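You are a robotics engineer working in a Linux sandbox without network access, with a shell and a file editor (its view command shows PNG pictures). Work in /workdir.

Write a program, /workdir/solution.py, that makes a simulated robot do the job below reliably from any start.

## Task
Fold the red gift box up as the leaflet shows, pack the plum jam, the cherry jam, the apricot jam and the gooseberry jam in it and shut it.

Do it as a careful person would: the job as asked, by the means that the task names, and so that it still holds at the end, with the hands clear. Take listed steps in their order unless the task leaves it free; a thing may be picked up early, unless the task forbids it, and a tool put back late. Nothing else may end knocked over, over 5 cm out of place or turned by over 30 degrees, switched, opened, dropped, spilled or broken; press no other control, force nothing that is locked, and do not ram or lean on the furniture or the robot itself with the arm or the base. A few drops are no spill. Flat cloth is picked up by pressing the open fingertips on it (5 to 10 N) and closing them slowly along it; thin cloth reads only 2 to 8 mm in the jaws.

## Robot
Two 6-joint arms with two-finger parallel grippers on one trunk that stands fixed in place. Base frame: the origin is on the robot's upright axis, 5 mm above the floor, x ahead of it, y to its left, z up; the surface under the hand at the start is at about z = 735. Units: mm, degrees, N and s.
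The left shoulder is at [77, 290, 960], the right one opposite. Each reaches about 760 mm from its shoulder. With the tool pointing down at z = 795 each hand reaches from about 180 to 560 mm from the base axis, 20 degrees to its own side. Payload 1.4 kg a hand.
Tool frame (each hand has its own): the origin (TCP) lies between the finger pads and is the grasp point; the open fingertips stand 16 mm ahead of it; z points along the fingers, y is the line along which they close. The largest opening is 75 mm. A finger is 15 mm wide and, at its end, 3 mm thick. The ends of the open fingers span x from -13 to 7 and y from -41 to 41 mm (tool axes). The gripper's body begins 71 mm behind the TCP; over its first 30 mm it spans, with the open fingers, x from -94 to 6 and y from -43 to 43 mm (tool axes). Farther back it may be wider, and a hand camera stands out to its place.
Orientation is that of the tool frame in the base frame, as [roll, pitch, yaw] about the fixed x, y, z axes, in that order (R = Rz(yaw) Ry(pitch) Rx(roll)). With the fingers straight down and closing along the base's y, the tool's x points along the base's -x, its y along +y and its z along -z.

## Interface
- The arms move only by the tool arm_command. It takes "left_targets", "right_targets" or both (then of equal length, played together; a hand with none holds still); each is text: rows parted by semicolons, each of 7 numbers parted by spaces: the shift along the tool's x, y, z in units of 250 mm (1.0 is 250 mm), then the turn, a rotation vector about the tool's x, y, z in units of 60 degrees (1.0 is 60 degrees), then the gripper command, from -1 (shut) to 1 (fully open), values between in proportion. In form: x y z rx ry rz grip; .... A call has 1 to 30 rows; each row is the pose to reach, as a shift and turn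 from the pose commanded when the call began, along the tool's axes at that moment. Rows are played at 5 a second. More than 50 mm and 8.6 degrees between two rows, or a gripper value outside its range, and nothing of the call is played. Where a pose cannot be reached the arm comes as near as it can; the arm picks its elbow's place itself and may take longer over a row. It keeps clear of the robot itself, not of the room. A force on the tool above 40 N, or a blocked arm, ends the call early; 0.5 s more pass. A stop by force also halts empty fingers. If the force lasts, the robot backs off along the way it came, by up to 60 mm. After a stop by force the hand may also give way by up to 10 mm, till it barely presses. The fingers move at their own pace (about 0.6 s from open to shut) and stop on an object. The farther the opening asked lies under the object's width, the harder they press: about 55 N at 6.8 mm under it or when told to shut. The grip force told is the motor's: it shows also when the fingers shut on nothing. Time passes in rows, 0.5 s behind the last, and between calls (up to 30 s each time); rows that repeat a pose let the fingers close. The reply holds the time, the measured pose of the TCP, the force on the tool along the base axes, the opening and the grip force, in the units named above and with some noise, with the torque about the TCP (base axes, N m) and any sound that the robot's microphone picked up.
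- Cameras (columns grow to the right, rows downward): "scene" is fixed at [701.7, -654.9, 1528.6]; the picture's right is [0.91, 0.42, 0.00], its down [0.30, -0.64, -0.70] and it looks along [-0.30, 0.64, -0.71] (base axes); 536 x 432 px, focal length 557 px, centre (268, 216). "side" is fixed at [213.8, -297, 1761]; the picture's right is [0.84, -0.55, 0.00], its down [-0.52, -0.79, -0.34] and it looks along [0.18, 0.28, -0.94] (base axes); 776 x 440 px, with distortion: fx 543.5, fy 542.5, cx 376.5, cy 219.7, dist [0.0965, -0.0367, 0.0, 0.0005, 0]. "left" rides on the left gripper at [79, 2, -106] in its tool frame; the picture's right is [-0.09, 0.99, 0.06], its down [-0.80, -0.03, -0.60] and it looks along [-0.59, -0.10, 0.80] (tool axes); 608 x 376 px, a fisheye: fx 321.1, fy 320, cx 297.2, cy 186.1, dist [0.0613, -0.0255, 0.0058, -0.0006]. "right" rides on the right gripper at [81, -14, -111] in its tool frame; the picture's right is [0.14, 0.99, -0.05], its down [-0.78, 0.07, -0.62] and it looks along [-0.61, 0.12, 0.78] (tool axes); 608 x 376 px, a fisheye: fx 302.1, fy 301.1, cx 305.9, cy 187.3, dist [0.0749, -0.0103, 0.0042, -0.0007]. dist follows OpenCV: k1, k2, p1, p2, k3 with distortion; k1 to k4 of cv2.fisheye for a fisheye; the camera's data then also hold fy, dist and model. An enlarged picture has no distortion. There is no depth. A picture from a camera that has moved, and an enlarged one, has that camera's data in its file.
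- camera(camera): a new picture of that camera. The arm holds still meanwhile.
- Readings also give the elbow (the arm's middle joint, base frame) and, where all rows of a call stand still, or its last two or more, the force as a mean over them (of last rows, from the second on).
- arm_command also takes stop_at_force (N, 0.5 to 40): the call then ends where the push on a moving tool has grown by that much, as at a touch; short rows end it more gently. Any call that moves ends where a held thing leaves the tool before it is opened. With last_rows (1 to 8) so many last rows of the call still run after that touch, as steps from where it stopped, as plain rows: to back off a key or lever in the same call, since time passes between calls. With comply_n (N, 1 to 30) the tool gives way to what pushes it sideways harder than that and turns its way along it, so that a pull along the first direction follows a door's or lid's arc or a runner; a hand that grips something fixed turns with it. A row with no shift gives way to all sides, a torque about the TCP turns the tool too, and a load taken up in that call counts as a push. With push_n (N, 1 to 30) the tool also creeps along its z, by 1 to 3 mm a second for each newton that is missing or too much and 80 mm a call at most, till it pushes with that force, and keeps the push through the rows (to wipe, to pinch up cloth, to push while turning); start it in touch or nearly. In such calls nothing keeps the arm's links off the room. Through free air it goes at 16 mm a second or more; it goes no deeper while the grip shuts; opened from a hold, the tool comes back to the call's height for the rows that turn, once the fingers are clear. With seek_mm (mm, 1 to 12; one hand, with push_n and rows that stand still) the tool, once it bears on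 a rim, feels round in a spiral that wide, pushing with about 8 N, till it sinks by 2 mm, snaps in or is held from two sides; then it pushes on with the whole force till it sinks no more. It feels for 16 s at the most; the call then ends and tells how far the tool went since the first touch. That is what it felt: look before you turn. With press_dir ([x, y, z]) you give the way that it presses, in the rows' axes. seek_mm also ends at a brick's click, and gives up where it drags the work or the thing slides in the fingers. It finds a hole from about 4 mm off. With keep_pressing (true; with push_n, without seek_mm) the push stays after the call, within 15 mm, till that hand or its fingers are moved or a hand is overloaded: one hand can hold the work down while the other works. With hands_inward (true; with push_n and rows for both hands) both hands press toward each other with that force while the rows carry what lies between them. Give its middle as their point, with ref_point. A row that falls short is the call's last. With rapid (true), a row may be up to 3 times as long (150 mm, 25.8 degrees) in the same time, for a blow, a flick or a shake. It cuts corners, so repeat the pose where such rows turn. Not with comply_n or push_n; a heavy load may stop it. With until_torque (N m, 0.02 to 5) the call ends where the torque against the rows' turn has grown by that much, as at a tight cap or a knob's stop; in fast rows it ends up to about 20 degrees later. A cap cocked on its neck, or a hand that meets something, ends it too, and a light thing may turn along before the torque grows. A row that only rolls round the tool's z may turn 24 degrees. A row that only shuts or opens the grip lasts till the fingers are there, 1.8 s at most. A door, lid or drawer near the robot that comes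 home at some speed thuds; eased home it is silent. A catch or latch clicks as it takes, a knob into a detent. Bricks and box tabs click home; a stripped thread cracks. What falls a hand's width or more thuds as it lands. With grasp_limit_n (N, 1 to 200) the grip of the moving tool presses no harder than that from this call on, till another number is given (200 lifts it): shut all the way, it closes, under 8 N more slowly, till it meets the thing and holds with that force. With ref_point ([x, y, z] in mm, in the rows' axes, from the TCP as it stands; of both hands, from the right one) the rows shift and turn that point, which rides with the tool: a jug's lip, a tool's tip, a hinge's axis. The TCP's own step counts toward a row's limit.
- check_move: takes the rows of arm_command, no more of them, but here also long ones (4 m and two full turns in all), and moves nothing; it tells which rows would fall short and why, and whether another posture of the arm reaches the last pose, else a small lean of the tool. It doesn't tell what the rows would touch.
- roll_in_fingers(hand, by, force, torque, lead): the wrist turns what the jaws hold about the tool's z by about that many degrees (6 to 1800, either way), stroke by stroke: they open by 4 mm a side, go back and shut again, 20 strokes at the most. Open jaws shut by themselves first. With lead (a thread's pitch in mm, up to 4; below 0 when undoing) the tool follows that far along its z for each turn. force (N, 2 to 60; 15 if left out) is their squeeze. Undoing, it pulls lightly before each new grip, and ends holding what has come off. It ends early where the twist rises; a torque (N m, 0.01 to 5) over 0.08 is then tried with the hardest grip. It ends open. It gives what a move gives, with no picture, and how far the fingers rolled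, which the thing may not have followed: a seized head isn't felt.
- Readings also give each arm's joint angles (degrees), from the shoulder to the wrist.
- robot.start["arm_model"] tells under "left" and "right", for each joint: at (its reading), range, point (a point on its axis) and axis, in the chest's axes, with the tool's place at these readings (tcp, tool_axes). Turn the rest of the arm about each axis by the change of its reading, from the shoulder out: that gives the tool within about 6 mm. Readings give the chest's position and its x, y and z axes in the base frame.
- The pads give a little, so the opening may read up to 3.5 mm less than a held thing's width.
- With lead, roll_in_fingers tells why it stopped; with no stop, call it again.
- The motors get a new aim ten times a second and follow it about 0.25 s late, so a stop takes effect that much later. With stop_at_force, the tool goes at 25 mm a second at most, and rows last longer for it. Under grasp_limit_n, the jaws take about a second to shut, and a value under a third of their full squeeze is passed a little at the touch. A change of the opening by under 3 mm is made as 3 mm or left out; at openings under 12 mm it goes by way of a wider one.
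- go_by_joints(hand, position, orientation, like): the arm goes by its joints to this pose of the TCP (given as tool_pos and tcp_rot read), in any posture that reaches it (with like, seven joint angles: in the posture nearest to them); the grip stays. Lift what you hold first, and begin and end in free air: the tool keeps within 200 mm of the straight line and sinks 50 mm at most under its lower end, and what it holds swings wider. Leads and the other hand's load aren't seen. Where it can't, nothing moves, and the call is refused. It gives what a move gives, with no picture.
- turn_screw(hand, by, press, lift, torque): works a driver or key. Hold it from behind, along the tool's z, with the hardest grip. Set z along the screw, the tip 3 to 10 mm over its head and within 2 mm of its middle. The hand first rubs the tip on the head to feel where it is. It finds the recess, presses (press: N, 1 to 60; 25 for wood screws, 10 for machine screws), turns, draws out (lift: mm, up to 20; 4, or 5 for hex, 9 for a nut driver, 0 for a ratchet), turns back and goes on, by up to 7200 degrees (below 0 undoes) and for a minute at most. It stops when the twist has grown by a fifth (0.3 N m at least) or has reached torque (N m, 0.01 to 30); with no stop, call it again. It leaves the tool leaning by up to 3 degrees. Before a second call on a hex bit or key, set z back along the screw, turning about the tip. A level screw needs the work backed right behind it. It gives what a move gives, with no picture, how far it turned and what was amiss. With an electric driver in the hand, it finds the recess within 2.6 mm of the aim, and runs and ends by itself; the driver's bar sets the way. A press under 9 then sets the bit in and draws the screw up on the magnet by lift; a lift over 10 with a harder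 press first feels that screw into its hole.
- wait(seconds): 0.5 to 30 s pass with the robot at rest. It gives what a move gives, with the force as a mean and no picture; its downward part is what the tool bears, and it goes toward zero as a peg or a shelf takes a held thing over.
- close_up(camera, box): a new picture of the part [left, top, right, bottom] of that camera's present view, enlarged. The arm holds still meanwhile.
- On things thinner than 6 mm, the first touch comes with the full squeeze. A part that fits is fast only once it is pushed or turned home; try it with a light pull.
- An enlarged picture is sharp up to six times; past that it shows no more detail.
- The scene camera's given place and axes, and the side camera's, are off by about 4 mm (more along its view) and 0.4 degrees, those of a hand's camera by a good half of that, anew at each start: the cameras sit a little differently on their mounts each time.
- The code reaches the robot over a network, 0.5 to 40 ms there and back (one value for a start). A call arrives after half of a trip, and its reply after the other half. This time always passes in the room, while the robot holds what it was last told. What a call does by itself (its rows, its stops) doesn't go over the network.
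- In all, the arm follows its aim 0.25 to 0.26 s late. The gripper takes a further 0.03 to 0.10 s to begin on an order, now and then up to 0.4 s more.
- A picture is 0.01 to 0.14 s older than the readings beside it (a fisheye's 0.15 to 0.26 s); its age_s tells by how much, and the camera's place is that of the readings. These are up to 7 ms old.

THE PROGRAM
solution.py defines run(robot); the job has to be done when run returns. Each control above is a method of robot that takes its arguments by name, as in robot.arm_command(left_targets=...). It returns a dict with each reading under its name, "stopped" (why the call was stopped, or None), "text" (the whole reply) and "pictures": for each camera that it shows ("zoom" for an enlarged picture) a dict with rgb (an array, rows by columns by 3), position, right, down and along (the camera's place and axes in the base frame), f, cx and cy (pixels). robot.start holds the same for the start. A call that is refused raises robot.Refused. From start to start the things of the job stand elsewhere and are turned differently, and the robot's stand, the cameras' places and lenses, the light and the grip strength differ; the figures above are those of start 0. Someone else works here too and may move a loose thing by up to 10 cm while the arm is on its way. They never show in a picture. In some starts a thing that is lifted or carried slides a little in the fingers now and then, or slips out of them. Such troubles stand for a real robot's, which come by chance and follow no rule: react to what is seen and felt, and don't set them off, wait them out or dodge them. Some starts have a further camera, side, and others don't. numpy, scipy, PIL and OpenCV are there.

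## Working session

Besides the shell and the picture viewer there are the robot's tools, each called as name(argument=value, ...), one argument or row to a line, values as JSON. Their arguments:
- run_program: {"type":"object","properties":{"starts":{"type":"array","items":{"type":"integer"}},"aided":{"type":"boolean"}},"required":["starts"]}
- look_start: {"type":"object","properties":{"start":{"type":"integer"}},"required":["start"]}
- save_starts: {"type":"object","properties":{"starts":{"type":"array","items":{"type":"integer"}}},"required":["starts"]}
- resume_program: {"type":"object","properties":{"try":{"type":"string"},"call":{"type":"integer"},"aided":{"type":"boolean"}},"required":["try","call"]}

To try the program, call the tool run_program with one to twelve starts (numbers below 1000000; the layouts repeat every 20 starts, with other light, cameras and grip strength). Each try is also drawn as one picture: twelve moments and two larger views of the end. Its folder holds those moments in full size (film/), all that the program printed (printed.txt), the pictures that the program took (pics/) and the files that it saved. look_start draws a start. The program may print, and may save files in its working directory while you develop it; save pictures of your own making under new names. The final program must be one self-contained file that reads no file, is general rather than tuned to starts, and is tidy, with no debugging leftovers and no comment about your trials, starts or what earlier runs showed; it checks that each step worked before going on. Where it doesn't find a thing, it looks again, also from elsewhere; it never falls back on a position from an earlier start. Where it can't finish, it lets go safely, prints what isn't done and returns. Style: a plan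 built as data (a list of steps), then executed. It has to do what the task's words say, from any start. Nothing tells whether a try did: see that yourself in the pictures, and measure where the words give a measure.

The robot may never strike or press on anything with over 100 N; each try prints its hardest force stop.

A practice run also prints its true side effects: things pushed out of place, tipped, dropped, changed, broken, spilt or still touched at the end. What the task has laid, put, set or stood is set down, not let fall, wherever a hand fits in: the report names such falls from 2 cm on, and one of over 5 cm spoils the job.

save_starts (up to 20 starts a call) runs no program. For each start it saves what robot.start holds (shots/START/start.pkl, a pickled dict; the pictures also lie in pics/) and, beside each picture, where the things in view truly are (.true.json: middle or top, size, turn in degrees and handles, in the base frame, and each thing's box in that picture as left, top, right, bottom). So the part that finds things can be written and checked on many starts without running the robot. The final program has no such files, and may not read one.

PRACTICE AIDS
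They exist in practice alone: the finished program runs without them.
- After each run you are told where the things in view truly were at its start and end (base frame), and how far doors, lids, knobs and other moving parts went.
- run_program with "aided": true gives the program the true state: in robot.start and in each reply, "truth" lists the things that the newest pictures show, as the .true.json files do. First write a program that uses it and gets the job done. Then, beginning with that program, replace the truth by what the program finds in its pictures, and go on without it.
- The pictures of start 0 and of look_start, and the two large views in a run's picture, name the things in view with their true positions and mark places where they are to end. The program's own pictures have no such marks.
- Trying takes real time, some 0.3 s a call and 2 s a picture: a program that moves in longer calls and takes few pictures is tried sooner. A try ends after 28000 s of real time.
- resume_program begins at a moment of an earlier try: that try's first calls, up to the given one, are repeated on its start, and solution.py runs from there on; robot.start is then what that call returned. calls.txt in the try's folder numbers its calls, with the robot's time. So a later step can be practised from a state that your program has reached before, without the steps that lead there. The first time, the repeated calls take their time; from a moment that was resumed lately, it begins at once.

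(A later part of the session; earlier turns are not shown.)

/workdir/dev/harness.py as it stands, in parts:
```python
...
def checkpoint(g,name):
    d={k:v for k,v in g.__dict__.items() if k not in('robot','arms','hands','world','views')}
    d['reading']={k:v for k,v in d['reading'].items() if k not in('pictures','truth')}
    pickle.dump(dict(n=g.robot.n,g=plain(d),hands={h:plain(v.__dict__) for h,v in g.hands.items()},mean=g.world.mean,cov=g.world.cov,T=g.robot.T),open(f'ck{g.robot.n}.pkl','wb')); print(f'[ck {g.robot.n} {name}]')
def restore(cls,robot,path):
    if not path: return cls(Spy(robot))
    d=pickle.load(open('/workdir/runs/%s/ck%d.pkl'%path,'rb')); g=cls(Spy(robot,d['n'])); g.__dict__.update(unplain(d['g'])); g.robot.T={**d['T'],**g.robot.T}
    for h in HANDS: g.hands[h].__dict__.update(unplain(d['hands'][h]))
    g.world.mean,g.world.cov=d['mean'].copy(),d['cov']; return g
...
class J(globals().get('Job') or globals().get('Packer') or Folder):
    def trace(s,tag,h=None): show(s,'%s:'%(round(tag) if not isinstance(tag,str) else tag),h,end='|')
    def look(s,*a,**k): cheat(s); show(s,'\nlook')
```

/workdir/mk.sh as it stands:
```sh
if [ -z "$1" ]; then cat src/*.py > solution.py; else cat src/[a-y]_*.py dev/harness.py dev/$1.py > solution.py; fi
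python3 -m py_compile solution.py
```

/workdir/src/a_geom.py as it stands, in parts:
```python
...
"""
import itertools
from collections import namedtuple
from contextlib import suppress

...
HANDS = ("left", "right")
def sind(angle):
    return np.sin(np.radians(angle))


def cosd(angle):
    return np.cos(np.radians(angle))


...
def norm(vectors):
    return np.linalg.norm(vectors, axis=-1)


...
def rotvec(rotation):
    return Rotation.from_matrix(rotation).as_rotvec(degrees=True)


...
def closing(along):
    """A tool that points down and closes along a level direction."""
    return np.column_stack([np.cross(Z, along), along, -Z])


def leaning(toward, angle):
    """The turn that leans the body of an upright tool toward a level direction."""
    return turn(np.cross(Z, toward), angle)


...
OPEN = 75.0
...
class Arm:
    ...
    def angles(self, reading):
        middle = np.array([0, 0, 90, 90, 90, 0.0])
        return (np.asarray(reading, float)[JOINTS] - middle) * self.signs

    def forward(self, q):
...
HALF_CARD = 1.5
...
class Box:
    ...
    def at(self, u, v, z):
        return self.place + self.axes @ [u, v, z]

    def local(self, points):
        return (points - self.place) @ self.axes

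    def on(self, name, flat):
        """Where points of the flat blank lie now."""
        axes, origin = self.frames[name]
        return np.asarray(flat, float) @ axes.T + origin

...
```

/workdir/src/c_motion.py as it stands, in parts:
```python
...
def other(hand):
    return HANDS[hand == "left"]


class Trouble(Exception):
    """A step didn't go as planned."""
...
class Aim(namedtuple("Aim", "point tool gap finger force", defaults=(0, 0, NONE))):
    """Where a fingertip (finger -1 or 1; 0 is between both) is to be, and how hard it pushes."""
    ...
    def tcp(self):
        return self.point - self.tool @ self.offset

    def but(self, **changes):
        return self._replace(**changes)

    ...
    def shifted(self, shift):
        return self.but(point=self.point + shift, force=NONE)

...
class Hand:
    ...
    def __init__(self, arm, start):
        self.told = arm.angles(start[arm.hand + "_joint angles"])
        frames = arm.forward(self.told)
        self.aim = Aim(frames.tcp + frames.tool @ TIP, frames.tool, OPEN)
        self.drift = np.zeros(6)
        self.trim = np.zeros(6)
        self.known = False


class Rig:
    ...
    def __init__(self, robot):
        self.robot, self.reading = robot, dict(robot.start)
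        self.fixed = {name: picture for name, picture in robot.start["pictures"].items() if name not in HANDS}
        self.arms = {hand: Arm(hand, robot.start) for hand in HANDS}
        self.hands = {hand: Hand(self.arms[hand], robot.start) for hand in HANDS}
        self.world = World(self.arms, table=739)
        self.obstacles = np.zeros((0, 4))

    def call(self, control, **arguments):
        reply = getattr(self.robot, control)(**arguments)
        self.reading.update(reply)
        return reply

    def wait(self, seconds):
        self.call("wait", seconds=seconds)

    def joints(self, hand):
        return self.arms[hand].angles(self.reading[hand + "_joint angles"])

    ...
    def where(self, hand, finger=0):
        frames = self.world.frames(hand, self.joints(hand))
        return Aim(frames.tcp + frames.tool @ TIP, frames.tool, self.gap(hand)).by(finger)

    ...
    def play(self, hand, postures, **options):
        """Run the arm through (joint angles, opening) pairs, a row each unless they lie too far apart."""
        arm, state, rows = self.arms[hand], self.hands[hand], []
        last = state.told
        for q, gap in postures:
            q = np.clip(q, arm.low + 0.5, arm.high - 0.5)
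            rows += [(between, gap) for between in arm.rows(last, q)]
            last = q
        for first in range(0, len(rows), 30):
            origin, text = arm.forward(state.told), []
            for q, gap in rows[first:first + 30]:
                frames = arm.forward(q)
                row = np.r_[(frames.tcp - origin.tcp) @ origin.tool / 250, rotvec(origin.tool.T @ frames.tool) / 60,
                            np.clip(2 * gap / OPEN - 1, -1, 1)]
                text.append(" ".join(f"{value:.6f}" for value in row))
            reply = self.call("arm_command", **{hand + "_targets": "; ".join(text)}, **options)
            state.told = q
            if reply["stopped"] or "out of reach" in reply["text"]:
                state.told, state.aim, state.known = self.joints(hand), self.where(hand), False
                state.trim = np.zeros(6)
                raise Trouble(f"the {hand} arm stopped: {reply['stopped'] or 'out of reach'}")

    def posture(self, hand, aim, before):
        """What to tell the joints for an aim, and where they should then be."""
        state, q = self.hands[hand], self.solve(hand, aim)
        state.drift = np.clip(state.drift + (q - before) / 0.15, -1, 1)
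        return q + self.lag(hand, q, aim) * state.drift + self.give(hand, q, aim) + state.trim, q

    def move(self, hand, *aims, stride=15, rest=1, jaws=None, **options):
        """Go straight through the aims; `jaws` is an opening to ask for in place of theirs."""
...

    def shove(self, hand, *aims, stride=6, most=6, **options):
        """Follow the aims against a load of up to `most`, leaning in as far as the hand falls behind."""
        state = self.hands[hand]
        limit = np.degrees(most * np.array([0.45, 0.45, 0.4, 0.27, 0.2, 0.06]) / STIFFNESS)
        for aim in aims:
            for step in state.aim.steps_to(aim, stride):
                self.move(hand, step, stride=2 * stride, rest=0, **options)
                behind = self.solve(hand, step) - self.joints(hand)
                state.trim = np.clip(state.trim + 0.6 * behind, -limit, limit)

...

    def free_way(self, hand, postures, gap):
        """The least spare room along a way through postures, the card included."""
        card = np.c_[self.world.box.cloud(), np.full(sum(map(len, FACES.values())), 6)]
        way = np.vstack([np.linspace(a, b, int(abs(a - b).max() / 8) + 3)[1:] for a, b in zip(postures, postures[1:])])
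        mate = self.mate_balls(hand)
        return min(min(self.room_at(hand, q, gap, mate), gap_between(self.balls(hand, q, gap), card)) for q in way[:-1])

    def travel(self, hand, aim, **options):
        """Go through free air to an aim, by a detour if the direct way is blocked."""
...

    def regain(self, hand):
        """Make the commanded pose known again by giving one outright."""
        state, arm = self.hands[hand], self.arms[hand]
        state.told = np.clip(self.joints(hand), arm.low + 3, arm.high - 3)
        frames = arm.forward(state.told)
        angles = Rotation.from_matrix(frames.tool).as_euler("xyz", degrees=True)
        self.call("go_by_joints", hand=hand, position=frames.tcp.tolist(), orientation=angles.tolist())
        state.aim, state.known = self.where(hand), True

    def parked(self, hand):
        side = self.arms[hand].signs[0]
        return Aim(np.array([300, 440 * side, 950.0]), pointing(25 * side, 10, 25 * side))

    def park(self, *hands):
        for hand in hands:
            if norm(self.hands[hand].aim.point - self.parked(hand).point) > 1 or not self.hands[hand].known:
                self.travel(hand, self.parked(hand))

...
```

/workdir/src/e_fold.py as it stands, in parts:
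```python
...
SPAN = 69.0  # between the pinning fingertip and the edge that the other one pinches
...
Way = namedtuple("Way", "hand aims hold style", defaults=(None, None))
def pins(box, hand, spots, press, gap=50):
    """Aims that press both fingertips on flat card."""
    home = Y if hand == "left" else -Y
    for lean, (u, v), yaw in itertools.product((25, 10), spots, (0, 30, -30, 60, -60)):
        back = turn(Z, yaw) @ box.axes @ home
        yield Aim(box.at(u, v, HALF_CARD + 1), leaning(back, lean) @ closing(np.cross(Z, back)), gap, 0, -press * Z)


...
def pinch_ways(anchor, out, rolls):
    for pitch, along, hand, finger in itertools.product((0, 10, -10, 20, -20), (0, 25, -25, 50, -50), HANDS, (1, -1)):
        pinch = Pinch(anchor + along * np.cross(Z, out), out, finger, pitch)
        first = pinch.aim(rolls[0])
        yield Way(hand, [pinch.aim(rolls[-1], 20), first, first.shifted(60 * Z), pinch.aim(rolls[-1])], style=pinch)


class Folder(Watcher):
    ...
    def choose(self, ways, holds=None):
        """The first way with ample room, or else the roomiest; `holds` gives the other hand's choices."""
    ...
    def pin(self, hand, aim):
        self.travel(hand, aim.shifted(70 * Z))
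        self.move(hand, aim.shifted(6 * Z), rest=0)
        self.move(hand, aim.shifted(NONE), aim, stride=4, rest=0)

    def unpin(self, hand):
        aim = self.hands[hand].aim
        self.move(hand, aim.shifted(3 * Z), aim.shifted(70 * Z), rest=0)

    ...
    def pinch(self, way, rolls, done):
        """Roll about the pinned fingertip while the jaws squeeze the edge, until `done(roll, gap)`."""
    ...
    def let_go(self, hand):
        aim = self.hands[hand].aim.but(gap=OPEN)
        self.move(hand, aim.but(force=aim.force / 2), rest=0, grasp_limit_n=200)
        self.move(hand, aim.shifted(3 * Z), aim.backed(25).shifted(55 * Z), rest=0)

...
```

resume_program(
  try="037_start16",
  call=185,
  aided=true,
)

```text
start 16: the program ran to its end; ended at 370 s after 57 calls; force stops 0; side effects: none; picture: runs/038_start16/film.png
truly, at the start (base frame, mm): red gift box middle [386.0, -31.0, 736.0], turned 179.0 degrees; plum jam middle [597.0, -182.0, 763.0], turned 37.0 degrees; red gift box inside top [386.0, -33.0, 738.0], turned 179.0 degrees; cherry jam middle [645.0, -10.0, 763.0], turned -122.0 degrees; apricot jam middle [617.0, -100.0, 763.0], turned 0.0 degrees; gooseberry jam middle [566.0, -290.0, 763.0], turned -155.0 degrees; red gift box right front ear middle [272.0, 74.0, 736.0], turned to -0.0 degrees (shut 90.0, open 0.0); red gift box lid middle [381.0, -230.0, 736.0], turned to 0.0 degrees (shut 90.0, open 0.0); red gift box right side middle [269.0, -28.0, 736.0], turned to 0.0 degrees (shut 90.0, open 0.0); red gift box back wall middle [384.0, -133.0, 736.0], turned to -0.0 degrees (shut 90.0, open 0.0); red gift box left lid wing middle [488.0, -236.0, 736.0], turned to 0.0 degrees (shut 90.0, open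 0.0); red gift box lid flap middle [379.0, -323.0, 736.0], turned to 0.0 degrees (shut 90.0, open 0.0); red gift box right lid wing middle [275.0, -231.0, 736.0], turned to 0.0 degrees (shut 90.0, open 0.0); red gift box front wall middle [389.0, 71.0, 736.0], turned to -0.0 degrees (shut 90.0, open 0.0); red gift box wall top middle [390.0, 100.0, 736.0], turned to -0.0 degrees (shut 90.0, open 0.0); red gift box left back ear middle [501.0, -136.0, 736.0], turned to 0.0 degrees (shut 90.0, open 0.0)
truly, at the end (base frame, mm): red gift box middle [352.0, -30.0, 736.0], turned 179.0 degrees; plum jam middle [597.0, -182.0, 763.0], turned 37.0 degrees; red gift box inside top [352.0, -31.0, 738.0], turned 179.0 degrees; cherry jam middle [645.0, -10.0, 763.0], turned -122.0 degrees; apricot jam middle [617.0, -100.0, 763.0], turned 0.0 degrees; gooseberry jam middle [566.0, -290.0, 763.0], turned -155.0 degrees; red gift box right back ear middle [255.0, -129.0, 762.0], turned to -3.7 degrees (shut 90.0, open 0.0); red gift box front wall middle [354.0, 73.0, 736.0], turned to 0.0 degrees (shut 90.0, open 0.0); red gift box wall top middle [355.0, 102.0, 736.0], turned to 0.3 degrees (shut 90.0, open 0.0); red gift box inner wall middle [356.0, 130.0, 737.0], turned to 1.4 degrees (shut 90.0, open 0.0); red gift box left front ear middle [445.0, 71.0, 762.0], turned to 4.3 degrees (shut 90.0, open 0.0); red gift box right side middle [259.0, -27.0, 762.0], turned to 87.6 degrees (shut 90.0, open 0.0); red gift box right front ear middle [262.0, 75.0, 762.0], turned to -0.3 degrees (shut 90.0, open 0.0); red gift box back wall middle [350.0, -132.0, 736.0], turned to -0.0 degrees (shut 90.0, open 0.0); red gift box left side middle [445.0, -32.0, 762.0], turned to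 86.7 degrees (shut 90.0, open 0.0); red gift box right lid wing middle [241.0, -229.0, 736.0], turned to 0.0 degrees (shut 90.0, open 0.0)
truly, parts that move: red gift box right front ear turns from 90 (shut) to 0 (open) degrees: -0 at the start, -24.8 to 9.1 on the way, -0.3 at the end; red gift box lid turns from 90 (shut) to 0 (open) degrees: 0 at the start, -0.1 to 3.4 on the way, 0.3 at the end; red gift box right side turns from 90 (shut) to 0 (open) degrees: 0 at the start, 0 to 146.7 on the way, 87.6 at the end; red gift box back wall turns from 90 (shut) to 0 (open) degrees: -0 at the start, -4.4 to 2 on the way, -0 at the end; red gift box left lid wing turns from 90 (shut) to 0 (open) degrees: 0 at the start, 0 to 0 on the way, 0 at the end; red gift box lid flap turns from 90 (shut) to 0 (open) degrees: 0 at the start, 0 to 0 on the way, 0 at the end; red gift box right lid wing turns from 90 (shut) to 0 (open) degrees: 0 at the start, 0 to 0 on the way, 0 at the end; red gift box front wall turns from 90 (shut) to 0 (open) degrees: -0 at the start, -6 to 0.8 on the way, 0 at the end

look box=352,-29,-1 LS=87 LFE=-7 LBE=-7 RS=87 RFE=-10 RBE=-10
left [   0.  -100.     2.5] [-0.3  0.9  0. ] [ 0.  0. -1.]
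: LS=90 LFE=-4 l(104,109,27 g0)|: LS=92 LFE=8 l(93,113,25 g0)|: box=352,-29,-1 tilt1 front=-1 back=1 LS=101 LFE=14 l(81,112,24 g0)|: front=-3 LS=103 LFE=20 l(76,109,24 g0)|: box=352,-29,-1 tilt2 front=-5 back=2 LS=106 LFE=21 l(74,102,27 g0)|: front=-6 top=1 inner=1 LS=110 LFE=19 l(76,89,30 g0)|: top=2 inner=2 LS=112 LFE=17 l(80,75,30 g0)|: box=352,-29,-1 front=-2 top=1 inner=1 back=0 LS=113 LFE=7 l(82,53,30 g0)|held:  l(82,52,30 g0)|
look front=-1 LS=87 LFE=4

look 
left [  -0.  -150.     2.5] [0. 1. 0.] [ 0.  0. -1.]
: RFE=-4 l(-104,115,26 g0)|: RS=99 RFE=0 l(-91,117,26 g0)|: RS=107 RFE=8 l(-82,116,25 g0)|: box=352,-29,-1 tilt1 front=-2 back=1 RS=112 l(-79,116,25 g0)|: front=-4 inner=2 RS=118 RFE=9 l(-77,110,25 g0)|: RS=126 RFE=7 l(-75,96,26 g0)|: box=352,-29,-1 front=0 inner=1 back=0 RS=130 RFE=0 l(-72,76,29 g0)|: RS=125 l(-76,56,29 g0)|held: RS=124 l(-76,56,29 g0)|
look RS=88

look 
right [ -0.  100.    2.5] [-0.4 -0.9  0. ] [ 0.  0. -1.]
: LS=90 LBE=-2 r(103,-105,25 g0)|: LS=92 LBE=8 r(93,-108,25 g0)|: box=352,-29,-1 tilt1 back=-1 LS=100 LBE=16 r(80,-106,23 g0)|: front=1 top=0 back=-3 lid=2 LS=102 LBE=19 r(76,-104,22 g0)|: back=-4 lid=3 LS=104 LBE=20 r(74,-102,24 g0)|: LS=106 r(73,-99,27 g0)|: LFE=3 LBE=19 r(77,-87,31 g0)|: box=352,-29,-1 front=0 back=-2 LS=107 LBE=7 r(85,-63,32 g0)|held: back=-1 LS=112 LBE=6 r(82,-49,30 g0)|
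look box=352,-29,-2 LS=87 LFE=4 LBE=5

look 
right [  0.  150.    2.5] [-0. -1.  0.] [-0.2  0.  -1. ]
: RBE=-8 r(-111,-106,27 g0)|: back=0 lid=0 RS=98 RBE=-1 r(-97,-107,27 g0)|: RS=110 r(-87,-108,26 g0)|: RS=117 RBE=1 r(-80,-104,26 g0)|: RS=122 RBE=2 r(-76,-94,28 g0)|: RS=126 RBE=-3 r(-74,-78,30 g0)|: RS=123 RBE=-4 r(-76,-63,30 g0)|: RS=118 r(-80,-51,30 g0)|held:  r(-80,-48,30 g0)|
look box=352,-30,-1 RS=88
[ck 242 ears]
```

```bash
cd /workdir && cat > dev/x4.py <<'EOF'
def ear_ways(box, name, end):
    """The jaws twist an ear round its crease; at first the inner finger props the side up."""
    s, t = (1 if "left" in name else -1), (1 if "front" in name else -1)
    start = box.angles[name]

    def toward(angle):
        return box.axes @ [-s * sind(angle), t * cosd(angle), 0]

    corner = box.at(s * 94, t * 73.2, 27)
    # Heading of the pads, opening, and the inner finger's edge that is next to the crease.
    keys = [(heading, gap, corner + back * toward(180) + inset * toward(90))
            for heading, gap, back, inset in ((45, 70, 25, 9), (55, 66, 25, 0), (75, 48, 20, 0), (92, 28, 12, 2))]
    if start > 50:
        keys = [(start, 30, corner + 18 * toward(start) + 15 * toward(start + 90))]
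    keys += [(heading, 5, corner + 18 * toward(heading) + 2.5 * toward(heading + 90)) for heading in np.linspace(105, end, 4)]
    for lean, hand, sign in itertools.product((0, 8, -8, 16), HANDS[::t], (-s, s)):
        aims = []
        for heading, gap, edge in keys:
            x = sign * toward(heading)
            point = edge + (15 + 8 * sign) * toward(heading) - gap / 2 * toward(heading + 90)
            aims.append(Aim(point - 15 * sind(lean) * X, leaning(X, lean) @ closing(np.cross(x, Z)), gap))
        yield Way(hand, aims)

class K(J):
    def fold_ears(self, end):
        t = 1 if end == "front" else -1
        for side in HANDS:
            name = f"{side} {end} ear"
            self.look(name)
            box = self.world.box
            way = self.choose(ear_ways(box, name, 150),
                              lambda hand: pins(box, hand, [(0, -t * v) for v in (100, 150)], 22, 70))
            print(way.hand, box.local(way.hold.point), way.aims[0].tool[:,0], way.aims[0].tool[:,2])
            mate = other(way.hand)
            if side == "left":
                self.park(way.hand)
                self.pin(mate, way.hold)
            self.travel(way.hand, way.aims[0].shifted(55 * Z))
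            self.move(way.hand, way.aims[0])
            for a in way.aims[1:]:
                self.move(way.hand, a, stride=8, rest=0); self.trace('', way.hand)
            self.wait(5); self.trace('held', way.hand)
            back = way.aims[-4]
            self.move(way.hand, way.aims[-3], back.but(gap=20), back.but(gap=20).shifted(55 * Z))
            self.look()
        self.unpin(mate)
def run(robot):
    g=restore(K,robot,('037_start16',185)); w=g.world
    print(g.arms['left'].low,g.arms['left'].high)
    g.fold_ears('front'); g.fold_ears('back'); checkpoint(g,'ears')
EOF
sh mk.sh x4
```

```text
(no output)
```

resume_program(
  try="037_start16",
  call=185,
  aided=true,
)

```text
start 16: the program crashed; ended at 304 s after 14 calls; force stops 0; side effects: jam box back is still touched; jam box left front ear is still touched; picture: runs/039_start16/film.png
truly, at the start (base frame, mm): red gift box middle [386.0, -31.0, 736.0], turned 179.0 degrees; plum jam middle [597.0, -182.0, 763.0], turned 37.0 degrees; red gift box inside top [386.0, -33.0, 738.0], turned 179.0 degrees; cherry jam middle [645.0, -10.0, 763.0], turned -122.0 degrees; apricot jam middle [617.0, -100.0, 763.0], turned 0.0 degrees; gooseberry jam middle [566.0, -290.0, 763.0], turned -155.0 degrees; red gift box right front ear middle [272.0, 74.0, 736.0], turned to -0.0 degrees (shut 90.0, open 0.0); red gift box lid middle [381.0, -230.0, 736.0], turned to 0.0 degrees (shut 90.0, open 0.0); red gift box right side middle [269.0, -28.0, 736.0], turned to 0.0 degrees (shut 90.0, open 0.0); red gift box back wall middle [384.0, -133.0, 736.0], turned to -0.0 degrees (shut 90.0, open 0.0); red gift box left lid wing middle [488.0, -236.0, 736.0], turned to 0.0 degrees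 (shut 90.0, open 0.0); red gift box lid flap middle [379.0, -323.0, 736.0], turned to 0.0 degrees (shut 90.0, open 0.0); red gift box right lid wing middle [275.0, -231.0, 736.0], turned to 0.0 degrees (shut 90.0, open 0.0); red gift box front wall middle [389.0, 71.0, 736.0], turned to -0.0 degrees (shut 90.0, open 0.0); red gift box wall top middle [390.0, 100.0, 736.0], turned to -0.0 degrees (shut 90.0, open 0.0); red gift box left back ear middle [501.0, -136.0, 736.0], turned to 0.0 degrees (shut 90.0, open 0.0)
truly, at the end (base frame, mm): red gift box middle [351.0, -28.0, 737.0], turned 179.0 degrees; plum jam middle [597.0, -182.0, 763.0], turned 37.0 degrees; red gift box inside top [351.0, -30.0, 739.0], turned 179.0 degrees; cherry jam middle [645.0, -10.0, 763.0], turned -122.0 degrees; apricot jam middle [617.0, -100.0, 763.0], turned 0.0 degrees; gooseberry jam middle [566.0, -290.0, 763.0], turned -155.0 degrees; red gift box left front ear middle [423.0, 26.0, 765.0], turned to 126.8 degrees (shut 90.0, open 0.0); red gift box back wall middle [350.0, -131.0, 736.0], turned to 0.5 degrees (shut 90.0, open 0.0); red gift box left side middle [445.0, -30.0, 763.0], turned to 84.7 degrees (shut 90.0, open 0.0); red gift box front wall middle [353.0, 74.0, 738.0], turned to 0.1 degrees (shut 90.0, open 0.0); red gift box left back ear middle [447.0, -132.0, 761.0], turned to -7.1 degrees (shut 90.0, open 0.0); red gift box lid middle [348.0, -227.0, 737.0], turned to 0.1 degrees (shut 90.0, open 0.0); red gift box right back ear middle [252.0, -128.0, 761.0], turned to -9.8 degrees (shut 90.0, open 0.0); red gift box wall top middle [353.0, 103.0, 738.0], turned to -0.0 degrees (shut 90.0, open 0.0); red gift box inner wall middle [354.0, 131.0, 739.0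], turned to -0.0 degrees (shut 90.0, open 0.0); red gift box left lid wing middle [455.0, -232.0, 737.0], turned to 0.0 degrees (shut 90.0, open 0.0)
truly, parts that move: red gift box right front ear turns from 90 (shut) to 0 (open) degrees: -0 at the start, -9.6 to -0 on the way, -9.6 at the end; red gift box lid turns from 90 (shut) to 0 (open) degrees: 0 at the start, 0 to 0.1 on the way, 0.1 at the end; red gift box right side turns from 90 (shut) to 0 (open) degrees: 0 at the start, 0 to 86.6 on the way, 86.6 at the end; red gift box back wall turns from 90 (shut) to 0 (open) degrees: -0 at the start, -0 to 0.5 on the way, 0.5 at the end; red gift box left lid wing turns from 90 (shut) to 0 (open) degrees: 0 at the start, 0 to 0 on the way, 0 at the end; red gift box lid flap turns from 90 (shut) to 0 (open) degrees: 0 at the start, 0 to 0 on the way, 0 at the end; red gift box right lid wing turns from 90 (shut) to 0 (open) degrees: 0 at the start, 0 to 0 on the way, 0 at the end; red gift box front wall turns from 90 (shut) to 0 (open) degrees: -0 at the start, -0 to 0.1 on the way, 0.1 at the end
[-148.  -88.  -88. -178.  -88. -118.] [173. 118.  85.  -2.  88. 118.]

look box=352,-29,-1 LS=87 LFE=-7 LBE=-7 RS=87 RFE=-10 RBE=-10
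left [   0.  -100.     2.5] [-0.7  0.7  0. ] [ 0.  0. -1.]
: LS=85 l(95,93,27 g67)|: LS=83 LFE=31 l(80,86,27 g48)|: LS=82 LFE=67 l(72,79,27 g28)|: box=351,-28,-1 LS=87 LFE=102 l(60,67,23 g5)|: LFE=116 l(61,58,23 g5)|: box=352,-28,-1 LS=85 LFE=129 l(65,51,23 g5)|: box=351,-28,-1 LFE=134 l(69,49,23 g7)|held: LFE=135 l(70,48,23 g7)|Traceback (most recent call last):
  File "<frozen runpy>", line 203, in _run_module_as_main
  File "<frozen runpy>", line 88, in _run_code
  File "solution.py", line 1143, in run
    g.fold_ears('front'); g.fold_ears('back'); checkpoint(g,'ears')
    ~~~~~~~~~~~^^^^^^^^^
  File "solution.py", line 1137, in fold_ears
    self.move(way.hand, way.aims[-3], back.but(gap=20), back.but(gap=20).shifted(55 * Z))
    ~~~~~~~~~^^^^^^^^^^^^^^^^^^^^^^^^^^^^^^^^^^^^^^^^^^^^^^^^^^^^^^^^^^^^^^^^^^^^^^^^^^^^
  File "solution.py", line 766, in move
    self.play(hand, rows + rows[-1:] * rest, **options)
    ~~~~~~~~~^^^^^^^^^^^^^^^^^^^^^^^^^^^^^^^^^^^^^^^^^^
  File "solution.py", line 749, in play
    raise Trouble(f"the {hand} arm stopped: {reply['stopped'] or 'out of reach'}")
<run_path>.Trouble: the left arm stopped: stopped in row 5 (left hand): the held thing left the tool; the commanded pose is now the measured one
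```

```bash
cd /workdir && python3 - <<'EOF'
s=open('dev/x4.py').read()
s=s.replace("""            back = way.aims[-4]
            self.move(way.hand, way.aims[-3], back.but(gap=20), back.but(gap=20).shifted(55 * Z))
""","""            back = way.aims[-4]
            self.move(way.hand, way.aims[-3], back, rest=0)
            self.play(way.hand,[(self.hands[way.hand].told,30)]*2); self.hands[way.hand].aim=back.but(gap=30)
            self.move(way.hand, back.but(gap=30).shifted(55 * Z))
""").replace("name, 150)","name, 165)").replace("self.trace('', way.hand)","self.trace('%d f%d'%(norm(rotvec(a.tool@self.where(way.hand).tool.T)),self.reading[way.hand+'_finger_force']), way.hand)")
open('dev/x4.py','w').write(s)
EOF
sh mk.sh x4
```

```text
(no output)
```

resume_program(
  try="037_start16",
  call=185,
  aided=true,
)

```text
start 16: the program crashed; ended at 304 s after 14 calls; force stops 0; side effects: jam box back is still touched; jam box left front ear is still touched; picture: runs/040_start16/film.png
truly, at the start (base frame, mm): red gift box middle [386.0, -31.0, 736.0], turned 179.0 degrees; plum jam middle [597.0, -182.0, 763.0], turned 37.0 degrees; red gift box inside top [386.0, -33.0, 738.0], turned 179.0 degrees; cherry jam middle [645.0, -10.0, 763.0], turned -122.0 degrees; apricot jam middle [617.0, -100.0, 763.0], turned 0.0 degrees; gooseberry jam middle [566.0, -290.0, 763.0], turned -155.0 degrees; red gift box right front ear middle [272.0, 74.0, 736.0], turned to -0.0 degrees (shut 90.0, open 0.0); red gift box lid middle [381.0, -230.0, 736.0], turned to 0.0 degrees (shut 90.0, open 0.0); red gift box right side middle [269.0, -28.0, 736.0], turned to 0.0 degrees (shut 90.0, open 0.0); red gift box back wall middle [384.0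, -133.0, 736.0], turned to -0.0 degrees (shut 90.0, open 0.0); red gift box left lid wing middle [488.0, -236.0, 736.0], turned to 0.0 degrees (shut 90.0, open 0.0); red gift box lid flap middle [379.0, -323.0, 736.0], turned to 0.0 degrees (shut 90.0, open 0.0); red gift box right lid wing middle [275.0, -231.0, 736.0], turned to 0.0 degrees (shut 90.0, open 0.0); red gift box front wall middle [389.0, 71.0, 736.0], turned to -0.0 degrees (shut 90.0, open 0.0); red gift box wall top middle [390.0, 100.0, 736.0], turned to -0.0 degrees (shut 90.0, open 0.0); red gift box left back ear middle [501.0, -136.0, 736.0], turned to 0.0 degrees (shut 90.0, open 0.0)
truly, at the end (base frame, mm): red gift box middle [341.0, -33.0, 737.0], turned -174.0 degrees; plum jam middle [597.0, -182.0, 763.0], turned 37.0 degrees; red gift box inside top [341.0, -35.0, 738.0], turned -174.0 degrees; cherry jam middle [645.0, -10.0, 763.0], turned -122.0 degrees; apricot jam middle [617.0, -100.0, 763.0], turned 0.0 degrees; gooseberry jam middle [566.0, -290.0, 763.0], turned -155.0 degrees; red gift box left front ear middle [410.0, 28.0, 766.0], turned to 130.5 degrees (shut 90.0, open 0.0); red gift box back wall middle [351.0, -135.0, 737.0], turned to -0.4 degrees (shut 90.0, open 0.0); red gift box left side middle [437.0, -24.0, 762.0], turned to 78.0 degrees (shut 90.0, open 0.0); red gift box lid middle [360.0, -232.0, 736.0], turned to 0.3 degrees (shut 90.0, open 0.0); red gift box left back ear middle [451.0, -125.0, 761.0], turned to -7.1 degrees (shut 90.0, open 0.0); red gift box front wall middle [331.0, 68.0, 737.0], turned to 0.4 degrees (shut 90.0, open 0.0); red gift box right back ear middle [253.0, -144.0, 762.0], turned to -9.8 degrees (shut 90.0, open 0.0); red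 gift box wall top middle [328.0, 97.0, 737.0], turned to 0.0 degrees (shut 90.0, open 0.0); red gift box inner wall middle [325.0, 125.0, 737.0], turned to -0.0 degrees (shut 90.0, open 0.0); red gift box left lid wing middle [467.0, -224.0, 736.0], turned to 0.1 degrees (shut 90.0, open 0.0)
truly, parts that move: red gift box right front ear turns from 90 (shut) to 0 (open) degrees: -0 at the start, -9.6 to -0 on the way, -9.6 at the end; red gift box lid turns from 90 (shut) to 0 (open) degrees: 0 at the start, 0 to 0.3 on the way, 0.3 at the end; red gift box right side turns from 90 (shut) to 0 (open) degrees: 0 at the start, 0 to 86.6 on the way, 86.6 at the end; red gift box back wall turns from 90 (shut) to 0 (open) degrees: -0 at the start, -0.4 to 0.3 on the way, -0.4 at the end; red gift box left lid wing turns from 90 (shut) to 0 (open) degrees: 0 at the start, 0 to 0.1 on the way, 0.1 at the end; red gift box lid flap turns from 90 (shut) to 0 (open) degrees: 0 at the start, 0 to 0 on the way, 0 at the end; red gift box right lid wing turns from 90 (shut) to 0 (open) degrees: 0 at the start, 0 to 0 on the way, 0 at the end; red gift box front wall turns from 90 (shut) to 0 (open) degrees: -0 at the start, -0 to 0.4 on the way, 0.4 at the end
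[-148.  -88.  -88. -178.  -88. -118.] [173. 118.  85.  -2.  88. 118.]

look box=352,-29,-1 LS=87 LFE=-7 LBE=-7 RS=87 RFE=-10 RBE=-10
left [   0.  -100.     2.5] [-0.7  0.7  0. ] [ 0.  0. -1.]
0 f0: LS=85 l(95,92,27 g67)|1 f0: LS=83 LFE=31 l(80,87,27 g48)|1 f0: LS=82 LFE=66 l(71,79,26 g28)|1 f0: box=352,-28,-1 LS=86 LFE=101 l(60,68,23 g5)|1 f0: LS=85 LFE=120 l(63,56,23 g5)|5 f12: LS=84 LFE=132 l(69,50,24 g7)|15 f53: box=341,-34,5 LS=82 LFE=133 l(73,50,24 g7)|held: box=340,-34,6 LFE=134 l(73,50,24 g7)|Traceback (most recent call last):
  File "<frozen runpy>", line 203, in _run_module_as_main
  File "<frozen runpy>", line 88, in _run_code
  File "solution.py", line 1145, in run
    g.fold_ears('front'); g.fold_ears('back'); checkpoint(g,'ears')
    ~~~~~~~~~~~^^^^^^^^^
  File "solution.py", line 1137, in fold_ears
    self.move(way.hand, way.aims[-3], back, rest=0)
    ~~~~~~~~~^^^^^^^^^^^^^^^^^^^^^^^^^^^^^^^^^^^^^^
  File "solution.py", line 766, in move
    self.play(hand, rows + rows[-1:] * rest, **options)
    ~~~~~~~~~^^^^^^^^^^^^^^^^^^^^^^^^^^^^^^^^^^^^^^^^^^
  File "solution.py", line 749, in play
    raise Trouble(f"the {hand} arm stopped: {reply['stopped'] or 'out of reach'}")
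<run_path>.Trouble: the left arm stopped: stopped in row 5 (left hand): the held thing left the tool; the commanded pose is now the measured one
```

```bash
cd /workdir && python3 - <<'EOF'
s=open('dev/x4.py').read()
s=s.replace("""            back = way.aims[-4]
            self.move(way.hand, way.aims[-3], back, rest=0)
            self.play(way.hand,[(self.hands[way.hand].told,30)]*2); self.hands[way.hand].aim=back.but(gap=30)
            self.move(way.hand, back.but(gap=30).shifted(55 * Z))
""","""            back = way.aims[-4].but(gap=20)
            self.move(way.hand, back, back.shifted(55 * Z), jaws=20, rest=0)
""").replace("name, 165)","name, 142)").replace("self.wait(5)","self.wait({'left':10,'right':20}[side])")
open('dev/x4.py','w').write(s)
EOF
sh mk.sh x4
```

```text
(no output)
```

resume_program(
  try="037_start16",
  call=185,
  aided=true,
)

```text
start 16: the program crashed; ended at 365 s after 36 calls; force stops 0; side effects: jam box left back ear is still touched; jam box left front ear is still touched; picture: runs/041_start16/film.png
truly, at the start (base frame, mm): red gift box middle [386.0, -31.0, 736.0], turned 179.0 degrees; plum jam middle [597.0, -182.0, 763.0], turned 37.0 degrees; red gift box inside top [386.0, -33.0, 738.0], turned 179.0 degrees; cherry jam middle [645.0, -10.0, 763.0], turned -122.0 degrees; apricot jam middle [617.0, -100.0, 763.0], turned 0.0 degrees; gooseberry jam middle [566.0, -290.0, 763.0], turned -155.0 degrees; red gift box right front ear middle [272.0, 74.0, 736.0], turned to -0.0 degrees (shut 90.0, open 0.0); red gift box lid middle [381.0, -230.0, 736.0], turned to 0.0 degrees (shut 90.0, open 0.0); red gift box right side middle [269.0, -28.0, 736.0], turned to 0.0 degrees (shut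 90.0, open 0.0); red gift box back wall middle [384.0, -133.0, 736.0], turned to -0.0 degrees (shut 90.0, open 0.0); red gift box left lid wing middle [488.0, -236.0, 736.0], turned to 0.0 degrees (shut 90.0, open 0.0); red gift box lid flap middle [379.0, -323.0, 736.0], turned to 0.0 degrees (shut 90.0, open 0.0); red gift box right lid wing middle [275.0, -231.0, 736.0], turned to 0.0 degrees (shut 90.0, open 0.0); red gift box front wall middle [389.0, 71.0, 736.0], turned to -0.0 degrees (shut 90.0, open 0.0); red gift box wall top middle [390.0, 100.0, 736.0], turned to -0.0 degrees (shut 90.0, open 0.0); red gift box left back ear middle [501.0, -136.0, 736.0], turned to 0.0 degrees (shut 90.0, open 0.0)
truly, at the end (base frame, mm): red gift box middle [362.0, -32.0, 736.0], turned 174.0 degrees; plum jam middle [597.0, -182.0, 763.0], turned 37.0 degrees; red gift box inside top [361.0, -33.0, 738.0], turned 174.0 degrees; cherry jam middle [645.0, -10.0, 763.0], turned -122.0 degrees; apricot jam middle [617.0, -100.0, 763.0], turned 0.0 degrees; gooseberry jam middle [566.0, -290.0, 763.0], turned -155.0 degrees; red gift box left back ear middle [416.0, -106.0, 761.0], turned to 99.1 degrees (shut 90.0, open 0.0); red gift box front wall middle [372.0, 70.0, 736.0], turned to 0.0 degrees (shut 90.0, open 0.0); red gift box wall top middle [376.0, 99.0, 736.0], turned to 0.0 degrees (shut 90.0, open 0.0); red gift box right front ear middle [302.0, 52.0, 767.0], turned to 83.2 degrees (shut 90.0, open 0.0); red gift box inner wall middle [379.0, 127.0, 736.0], turned to 0.0 degrees (shut 90.0, open 0.0); red gift box left front ear middle [431.0, 40.0, 761.0], turned to 80.0 degrees (shut 90.0, open 0.0); red gift box left side middle [452.0, -41.0, 762.0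], turned to 92.0 degrees (shut 90.0, open 0.0); red gift box back wall middle [351.0, -133.0, 736.0], turned to -0.1 degrees (shut 90.0, open 0.0); red gift box right side middle [265.0, -21.0, 762.0], turned to 78.3 degrees (shut 90.0, open 0.0); red gift box left lid wing middle [446.0, -244.0, 736.0], turned to 0.0 degrees (shut 90.0, open 0.0)
truly, parts that move: red gift box right front ear turns from 90 (shut) to 0 (open) degrees: -0 at the start, -9.6 to 139.6 on the way, 83.2 at the end; red gift box lid turns from 90 (shut) to 0 (open) degrees: 0 at the start, 0 to 0.1 on the way, 0 at the end; red gift box right side turns from 90 (shut) to 0 (open) degrees: 0 at the start, 0 to 90.3 on the way, 78.3 at the end; red gift box back wall turns from 90 (shut) to 0 (open) degrees: -0 at the start, -0.1 to 0.3 on the way, -0.1 at the end; red gift box left lid wing turns from 90 (shut) to 0 (open) degrees: 0 at the start, 0 to 0 on the way, 0 at the end; red gift box lid flap turns from 90 (shut) to 0 (open) degrees: 0 at the start, 0 to 0 on the way, 0 at the end; red gift box right lid wing turns from 90 (shut) to 0 (open) degrees: 0 at the start, 0 to 0 on the way, 0 at the end; red gift box front wall turns from 90 (shut) to 0 (open) degrees: -0 at the start, -0 to 0.1 on the way, 0 at the end
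[-148.  -88.  -88. -178.  -88. -118.] [173. 118.  85.  -2.  88. 118.]

look box=352,-29,-1 LS=87 LFE=-7 LBE=-7 RS=87 RFE=-10 RBE=-10
left [   0.  -100.     2.5] [-0.7  0.7  0. ] [ 0.  0. -1.]
0 f0: LS=84 l(94,93,26 g67)|1 f0: LS=83 LFE=30 l(80,87,27 g48)|1 f0: LS=82 LFE=65 l(71,80,27 g28)|1 f0: LS=88 LFE=99 l(59,69,24 g5)|1 f1: LS=87 LFE=112 l(60,62,24 g5)|1 f0: LS=86 LFE=124 l(64,55,24 g5)|4 f48: box=351,-29,-1 LS=85 LFE=134 l(70,51,25 g4)|held:  l(70,51,25 g5)|
look LS=78 LFE=79

look 
left [   0.  -100.     2.5] [-0.7 -0.7  0.1] [-0.1  0.  -1. ]
0 f0: RS=86 l(-109,84,26 g67)|1 f0: RS=85 RFE=29 l(-96,86,30 g48)|1 f0: RS=89 RFE=64 l(-86,82,28 g28)|1 f0: box=352,-28,-1 RS=90 RFE=99 l(-79,72,26 g6)|1 f0: RS=89 RFE=110 l(-79,70,27 g6)|1 f1: box=353,-28,-2 RFE=125 l(-83,65,28 g5)|1 f1: RS=88 RFE=139 l(-85,61,28 g5)|held: RFE=140 l(-86,61,28 g5)|
look RS=78 RFE=83

look 
right [  0.  100.    2.5] [-0.7 -0.7  0. ] [ 0.  0. -1.]
0 f0: box=361,-29,-3 LS=92 LFE=80 r(87,-86,28 g67)|1 f0: box=362,-30,-3 LBE=33 r(72,-78,27 g48)|1 f0: LBE=70 r(63,-71,27 g28)|Traceback (most recent call last):
  File "<frozen runpy>", line 203, in _run_module_as_main
  File "<frozen runpy>", line 88, in _run_code
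  File "solution.py", line 1143, in run
    g.fold_ears('front'); g.fold_ears('back'); checkpoint(g,'ears')
                          ~~~~~~~~~~~^^^^^^^^
  File "solution.py", line 1134, in fold_ears
    self.move(way.hand, a, stride=8, rest=0); self.trace('%d f%d'%(norm(rotvec(a.tool@self.where(way.hand).tool.T)),self.reading[way.hand+'_finger_force']), way.hand)
    ~~~~~~~~~^^^^^^^^^^^^^^^^^^^^^^^^^^^^^^^
  File "solution.py", line 766, in move
    self.play(hand, rows + rows[-1:] * rest, **options)
    ~~~~~~~~~^^^^^^^^^^^^^^^^^^^^^^^^^^^^^^^^^^^^^^^^^^
  File "solution.py", line 749, in play
    raise Trouble(f"the {hand} arm stopped: {reply['stopped'] or 'out of reach'}")
<run_path>.Trouble: the right arm stopped: stopped in row 3 (right hand): the held thing left the tool; the commanded pose is now the measured one
```

```bash
cd /workdir && python3 - <<'EOF'
s=open('src/c_motion.py').read()
old=s[s.index("        for first in range(0, len(rows), 30):"):s.index("    def posture(self")]
new='''        while rows:
            origin, text = arm.forward(state.told), []
            for q, gap in rows[:30]:
                frames = arm.forward(q)
                row = np.r_[(frames.tcp - origin.tcp) @ origin.tool / 250, rotvec(origin.tool.T @ frames.tool) / 60,
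                            np.clip(2 * gap / OPEN - 1, -1, 1)]
                text.append(" ".join(f"{value:.6f}" for value in row))
            reply = self.call("arm_command", **{hand + "_targets": "; ".join(text)}, **options)
            state.told, played = q, 30
            stop = reply["stopped"] or "out of reach" * ("out of reach" in reply["text"])
            if "left the tool" in stop and not self.carrying:  # card that slides between the jaws
                self.regain(hand)
                played = int(re.search(r"row (\\d+)|$", stop)[1] or 1)
            elif stop:
                state.told, state.aim, state.known = self.joints(hand), self.where(hand), False
                raise Trouble(f"the {hand} arm stopped: {stop}")
            rows = rows[played:]

'''
s=s.replace(old,new)
old=s[s.index("    def regain(self"):s.index("    def parked(self")]
new='''    def regain(self, hand):
        """Make the commanded pose known again by giving one outright."""
        state, arm = self.hands[hand], self.arms[hand]
        state.told, state.known = self.joints(hand), False
        q = np.clip(state.told, arm.low + 3, arm.high - 3)
        frames = arm.forward(q)
        angles = Rotation.from_matrix(frames.tool).as_euler("xyz", degrees=True)
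        with suppress(self.robot.Refused):
            self.call("go_by_joints", hand=hand, position=frames.tcp.tolist(), orientation=angles.tolist())
            state.told, state.known = q, True

'''
s=s.replace(old,new)
old=s[s.index("    def shove(self"):s.index("    def free_way(self")]
s=s.replace(old,'')
s=s.replace("        self.trim = np.zeros(6)\n","").replace(" + state.trim, q",", q")
s=s.replace("        self.obstacles = np.zeros((0, 4))\n","        self.obstacles = np.zeros((0, 4))\n        self.carrying = None\n")
open('src/c_motion.py','w').write(s)
s=open('src/a_geom.py').read()
s=s.replace("import itertools\n","import itertools\nimport re\n")
open('src/a_geom.py','w').write(s)
s=open('dev/x4.py').read()
s=s.replace("""            back = way.aims[-4].but(gap=20)
            self.move(way.hand, back, back.shifted(55 * Z), jaws=20, rest=0)
""","""            self.move(way.hand, way.aims[-1], jaws=36); self.trace('open')
            self.move(way.hand, way.aims[-1].shifted(55 * Z), rest=0)
""").replace("for a in way.aims[1:]:","for a in way.aims[1:-1]:")
s=s.replace("corner + 18 * toward(heading) + 2.5 * toward(heading + 90)) for heading in np.linspace(105, end, 4)]","corner + reach * toward(heading) + 2.5 * toward(heading + 90)) for heading, reach in np.linspace((105, 18), (end, 25), 4)]\n    keys += [(88, 36, corner + 22 * toward(88) + 12 * toward(178))]")
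s=s.replace("for v in (100, 150)","for v in (130, 160)").replace("{'left':10,'right':20}[side]","10")
open('dev/x4.py','w').write(s)
EOF
sh mk.sh x4
```

```text
(no output)
```

resume_program(
  try="037_start16",
  call=185,
  aided=true,
)

```text
start 16: the program ran to its end; ended at 407 s after 57 calls; force stops 0; side effects: none; picture: runs/042_start16/film.png
truly, at the start (base frame, mm): red gift box middle [386.0, -31.0, 736.0], turned 179.0 degrees; plum jam middle [597.0, -182.0, 763.0], turned 37.0 degrees; red gift box inside top [386.0, -33.0, 738.0], turned 179.0 degrees; cherry jam middle [645.0, -10.0, 763.0], turned -122.0 degrees; apricot jam middle [617.0, -100.0, 763.0], turned 0.0 degrees; gooseberry jam middle [566.0, -290.0, 763.0], turned -155.0 degrees; red gift box right front ear middle [272.0, 74.0, 736.0], turned to -0.0 degrees (shut 90.0, open 0.0); red gift box lid middle [381.0, -230.0, 736.0], turned to 0.0 degrees (shut 90.0, open 0.0); red gift box right side middle [269.0, -28.0, 736.0], turned to 0.0 degrees (shut 90.0, open 0.0); red gift box back wall middle [384.0, -133.0, 736.0], turned to -0.0 degrees (shut 90.0, open 0.0); red gift box left lid wing middle [488.0, -236.0, 736.0], turned to 0.0 degrees (shut 90.0, open 0.0); red gift box lid flap middle [379.0, -323.0, 736.0], turned to 0.0 degrees (shut 90.0, open 0.0); red gift box right lid wing middle [275.0, -231.0, 736.0], turned to 0.0 degrees (shut 90.0, open 0.0); red gift box front wall middle [389.0, 71.0, 736.0], turned to -0.0 degrees (shut 90.0, open 0.0); red gift box wall top middle [390.0, 100.0, 736.0], turned to -0.0 degrees (shut 90.0, open 0.0); red gift box left back ear middle [501.0, -136.0, 736.0], turned to 0.0 degrees (shut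 90.0, open 0.0)
truly, at the end (base frame, mm): red gift box middle [352.0, -29.0, 736.0], turned 179.0 degrees; plum jam middle [597.0, -182.0, 763.0], turned 37.0 degrees; red gift box inside top [352.0, -30.0, 738.0], turned 179.0 degrees; cherry jam middle [645.0, -10.0, 763.0], turned -122.0 degrees; apricot jam middle [617.0, -100.0, 763.0], turned 0.0 degrees; gooseberry jam middle [566.0, -290.0, 763.0], turned -155.0 degrees; red gift box right back ear middle [282.0, -104.0, 766.0], turned to 82.2 degrees (shut 90.0, open 0.0); red gift box wall top middle [355.0, 102.0, 736.0], turned to -0.4 degrees (shut 90.0, open 0.0); red gift box inner wall middle [355.0, 131.0, 736.0], turned to 0.4 degrees (shut 90.0, open 0.0); red gift box front wall middle [354.0, 73.0, 736.0], turned to 0.0 degrees (shut 90.0, open 0.0); red gift box left front ear middle [423.0, 49.0, 768.0], turned to 78.2 degrees (shut 90.0, open 0.0); red gift box right front ear middle [286.0, 49.0, 767.0], turned to 83.7 degrees (shut 90.0, open 0.0); red gift box right side middle [256.0, -27.0, 762.0], turned to 80.2 degrees (shut 90.0, open 0.0); red gift box back wall middle [349.0, -131.0, 736.0], turned to 0.0 degrees (shut 90.0, open 0.0); red gift box left back ear middle [420.0, -109.0, 768.0], turned to 79.5 degrees (shut 90.0, open 0.0); red gift box right lid wing middle [241.0, -229.0, 736.0], turned to 0.1 degrees (shut 90.0, open 0.0)
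truly, parts that move: red gift box right front ear turns from 90 (shut) to 0 (open) degrees: -0 at the start, -9.6 to 141.1 on the way, 83.7 at the end; red gift box lid turns from 90 (shut) to 0 (open) degrees: 0 at the start, 0 to 0.7 on the way, -0 at the end; red gift box right side turns from 90 (shut) to 0 (open) degrees: 0 at the start, 0 to 92 on the way, 80.2 at the end; red gift box back wall turns from 90 (shut) to 0 (open) degrees: -0 at the start, -0.9 to 0.3 on the way, 0 at the end; red gift box left lid wing turns from 90 (shut) to 0 (open) degrees: 0 at the start, 0 to 0.1 on the way, 0.1 at the end; red gift box lid flap turns from 90 (shut) to 0 (open) degrees: 0 at the start, 0 to 0 on the way, 0 at the end; red gift box right lid wing turns from 90 (shut) to 0 (open) degrees: 0 at the start, 0 to 0.1 on the way, 0.1 at the end; red gift box front wall turns from 90 (shut) to 0 (open) degrees: -0 at the start, -1.2 to 0.6 on the way, 0 at the end
[-148.  -88.  -88. -178.  -88. -118.] [173. 118.  85.  -2.  88. 118.]

look box=352,-29,-1 LS=87 LFE=-7 LBE=-7 RS=87 RFE=-10 RBE=-10
left [   0.  -130.     2.5] [-0.7  0.7  0. ] [ 0.  0. -1.]
0 f0: LS=84 l(96,92,28 g67)|1 f0: LS=82 LFE=31 l(80,86,26 g48)|1 f0: LFE=66 l(71,79,26 g28)|1 f0: front=1 back=-1 lid=1 LS=85 LFE=101 l(61,69,23 g5)|1 f0: LFE=113 l(62,61,23 g5)|1 f1: LS=86 LFE=125 l(62,53,21 g5)|4 f8: LS=85 LFE=132 l(66,49,22 g6)|held:  l(66,48,22 g6)|open: back=0 lid=0 LS=74 LFE=78|
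look 

look 
left [   0.  -130.     2.5] [-0.7 -0.7  0.1] [-0.1  0.  -1. ]
0 f0: RS=85 l(-110,83,27 g67)|1 f0: RS=86 RFE=31 l(-95,84,30 g48)|1 f0: RS=90 RFE=64 l(-86,82,28 g28)|2 f1: RS=92 RFE=99 l(-79,74,26 g5)|2 f0: RFE=113 l(-77,69,26 g5)|2 f0: RS=90 RFE=126 l(-80,64,28 g5)|2 f1: RS=89 RFE=141 l(-82,60,28 g5)|held:  l(-83,60,28 g5)|open: RS=74 RFE=84|
look 

look 
right [ -0.  130.    2.5] [-0.7 -0.7  0. ] [ 0.  0. -1.]
1 f0: front=0 LS=70 r(99,-91,28 g67)|2 f0: LS=81 LBE=27 r(81,-85,27 g48)|1 f0: LBE=62 r(72,-77,27 g27)|0 f0: front=-1 inner=1 LS=88 LBE=100 r(58,-62,23 g5)|1 f0: LBE=112 r(60,-55,23 g5)|1 f1: LBE=124 r(62,-47,23 g5)|3 f6: front=0 inner=0 LS=87 LBE=134 r(65,-42,23 g5)|held:  r(65,-42,23 g5)|open: LS=76 LBE=80|
look 

look 
right [ -0.  130.    2.5] [-0.7  0.7  0.1] [-0.1  0.  -1. ]
1 f0: RBE=-8 r(-111,-75,27 g66)|3 f1: RS=75 RBE=22 r(-102,-81,35 g48)|2 f1: front=-1 RS=87 RBE=51 r(-84,-83,33 g26)|1 f0: front=0 RS=92 RBE=98 r(-70,-65,31 g5)|1 f0: RBE=112 r(-72,-60,32 g5)|1 f0: RBE=125 r(-75,-55,32 g5)|1 f1: RS=90 RBE=139 r(-78,-50,30 g5)|held: RBE=138 r(-79,-50,30 g5)|open: RS=80 RBE=82|
look 
[ck 242 ears]
```

```bash
cd /workdir && python3 - <<'EOF'
s=open('dev/x4.py').read()
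s=s.replace("""            self.move(way.hand, way.aims[-1], jaws=36); self.trace('open')
            self.move(way.hand, way.aims[-1].shifted(55 * Z), rest=0)
""","""            self.move(way.hand, way.aims[-4], way.aims[-1], rest=0); self.trace('back')
            free = way.aims[-1].but(gap=26)
            self.move(way.hand, free, free.shifted(55 * Z), rest=0)
""").replace("keys += [(88, 36, corner + 22 * toward(88) + 12 * toward(178))]","keys += [(85, 5, corner + 22 * toward(85) + 2.5 * toward(175))]")
s=s.replace("""            for a in way.aims[1:-1]:
                self.move(way.hand, a, stride=8, rest=0); self.trace('%d f%d'%(norm(rotvec(a.tool@self.where(way.hand).tool.T)),self.reading[way.hand+'_finger_force']), way.hand)
""","""            self.move(way.hand, *way.aims[1:-1], stride=8, rest=0)
""").replace("            print(way.hand, box.local(way.hold.point), way.aims[0].tool[:,0], way.aims[0].tool[:,2])\n","")
s=s[:s.index("def run(")]+'''
    def lift_rim(self):
        rolls = (-3, -3, 0, 4, 8, 12, 16, 20, 22, 22)
        for _ in range(4):
            self.look()
            box = self.world.box
            if box.angles["top"] + box.angles["inner"] > 40:
                return
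            _, v, z = box.local(box.on("inner", [0, 183.8, -HALF_CARD]))
            way = self.choose(pinch_ways(box.at(0, v - np.sqrt(SPAN**2 - z**2), HALF_CARD), box.axes[:, 1], rolls))
            self.pinch(way, rolls, lambda roll, gap: gap < 50)
            self.let_go(way.hand); checkpoint(self, 'rim')
def run(robot):
    g=restore(K,robot,('037_start16',185)); w=g.world
    g.fold_ears('front'); g.fold_ears('back'); checkpoint(g,'ears'); g.lift_rim()
'''
open('dev/x4.py','w').write(s)
EOF
sh mk.sh x4
```

```text
(no output)
```

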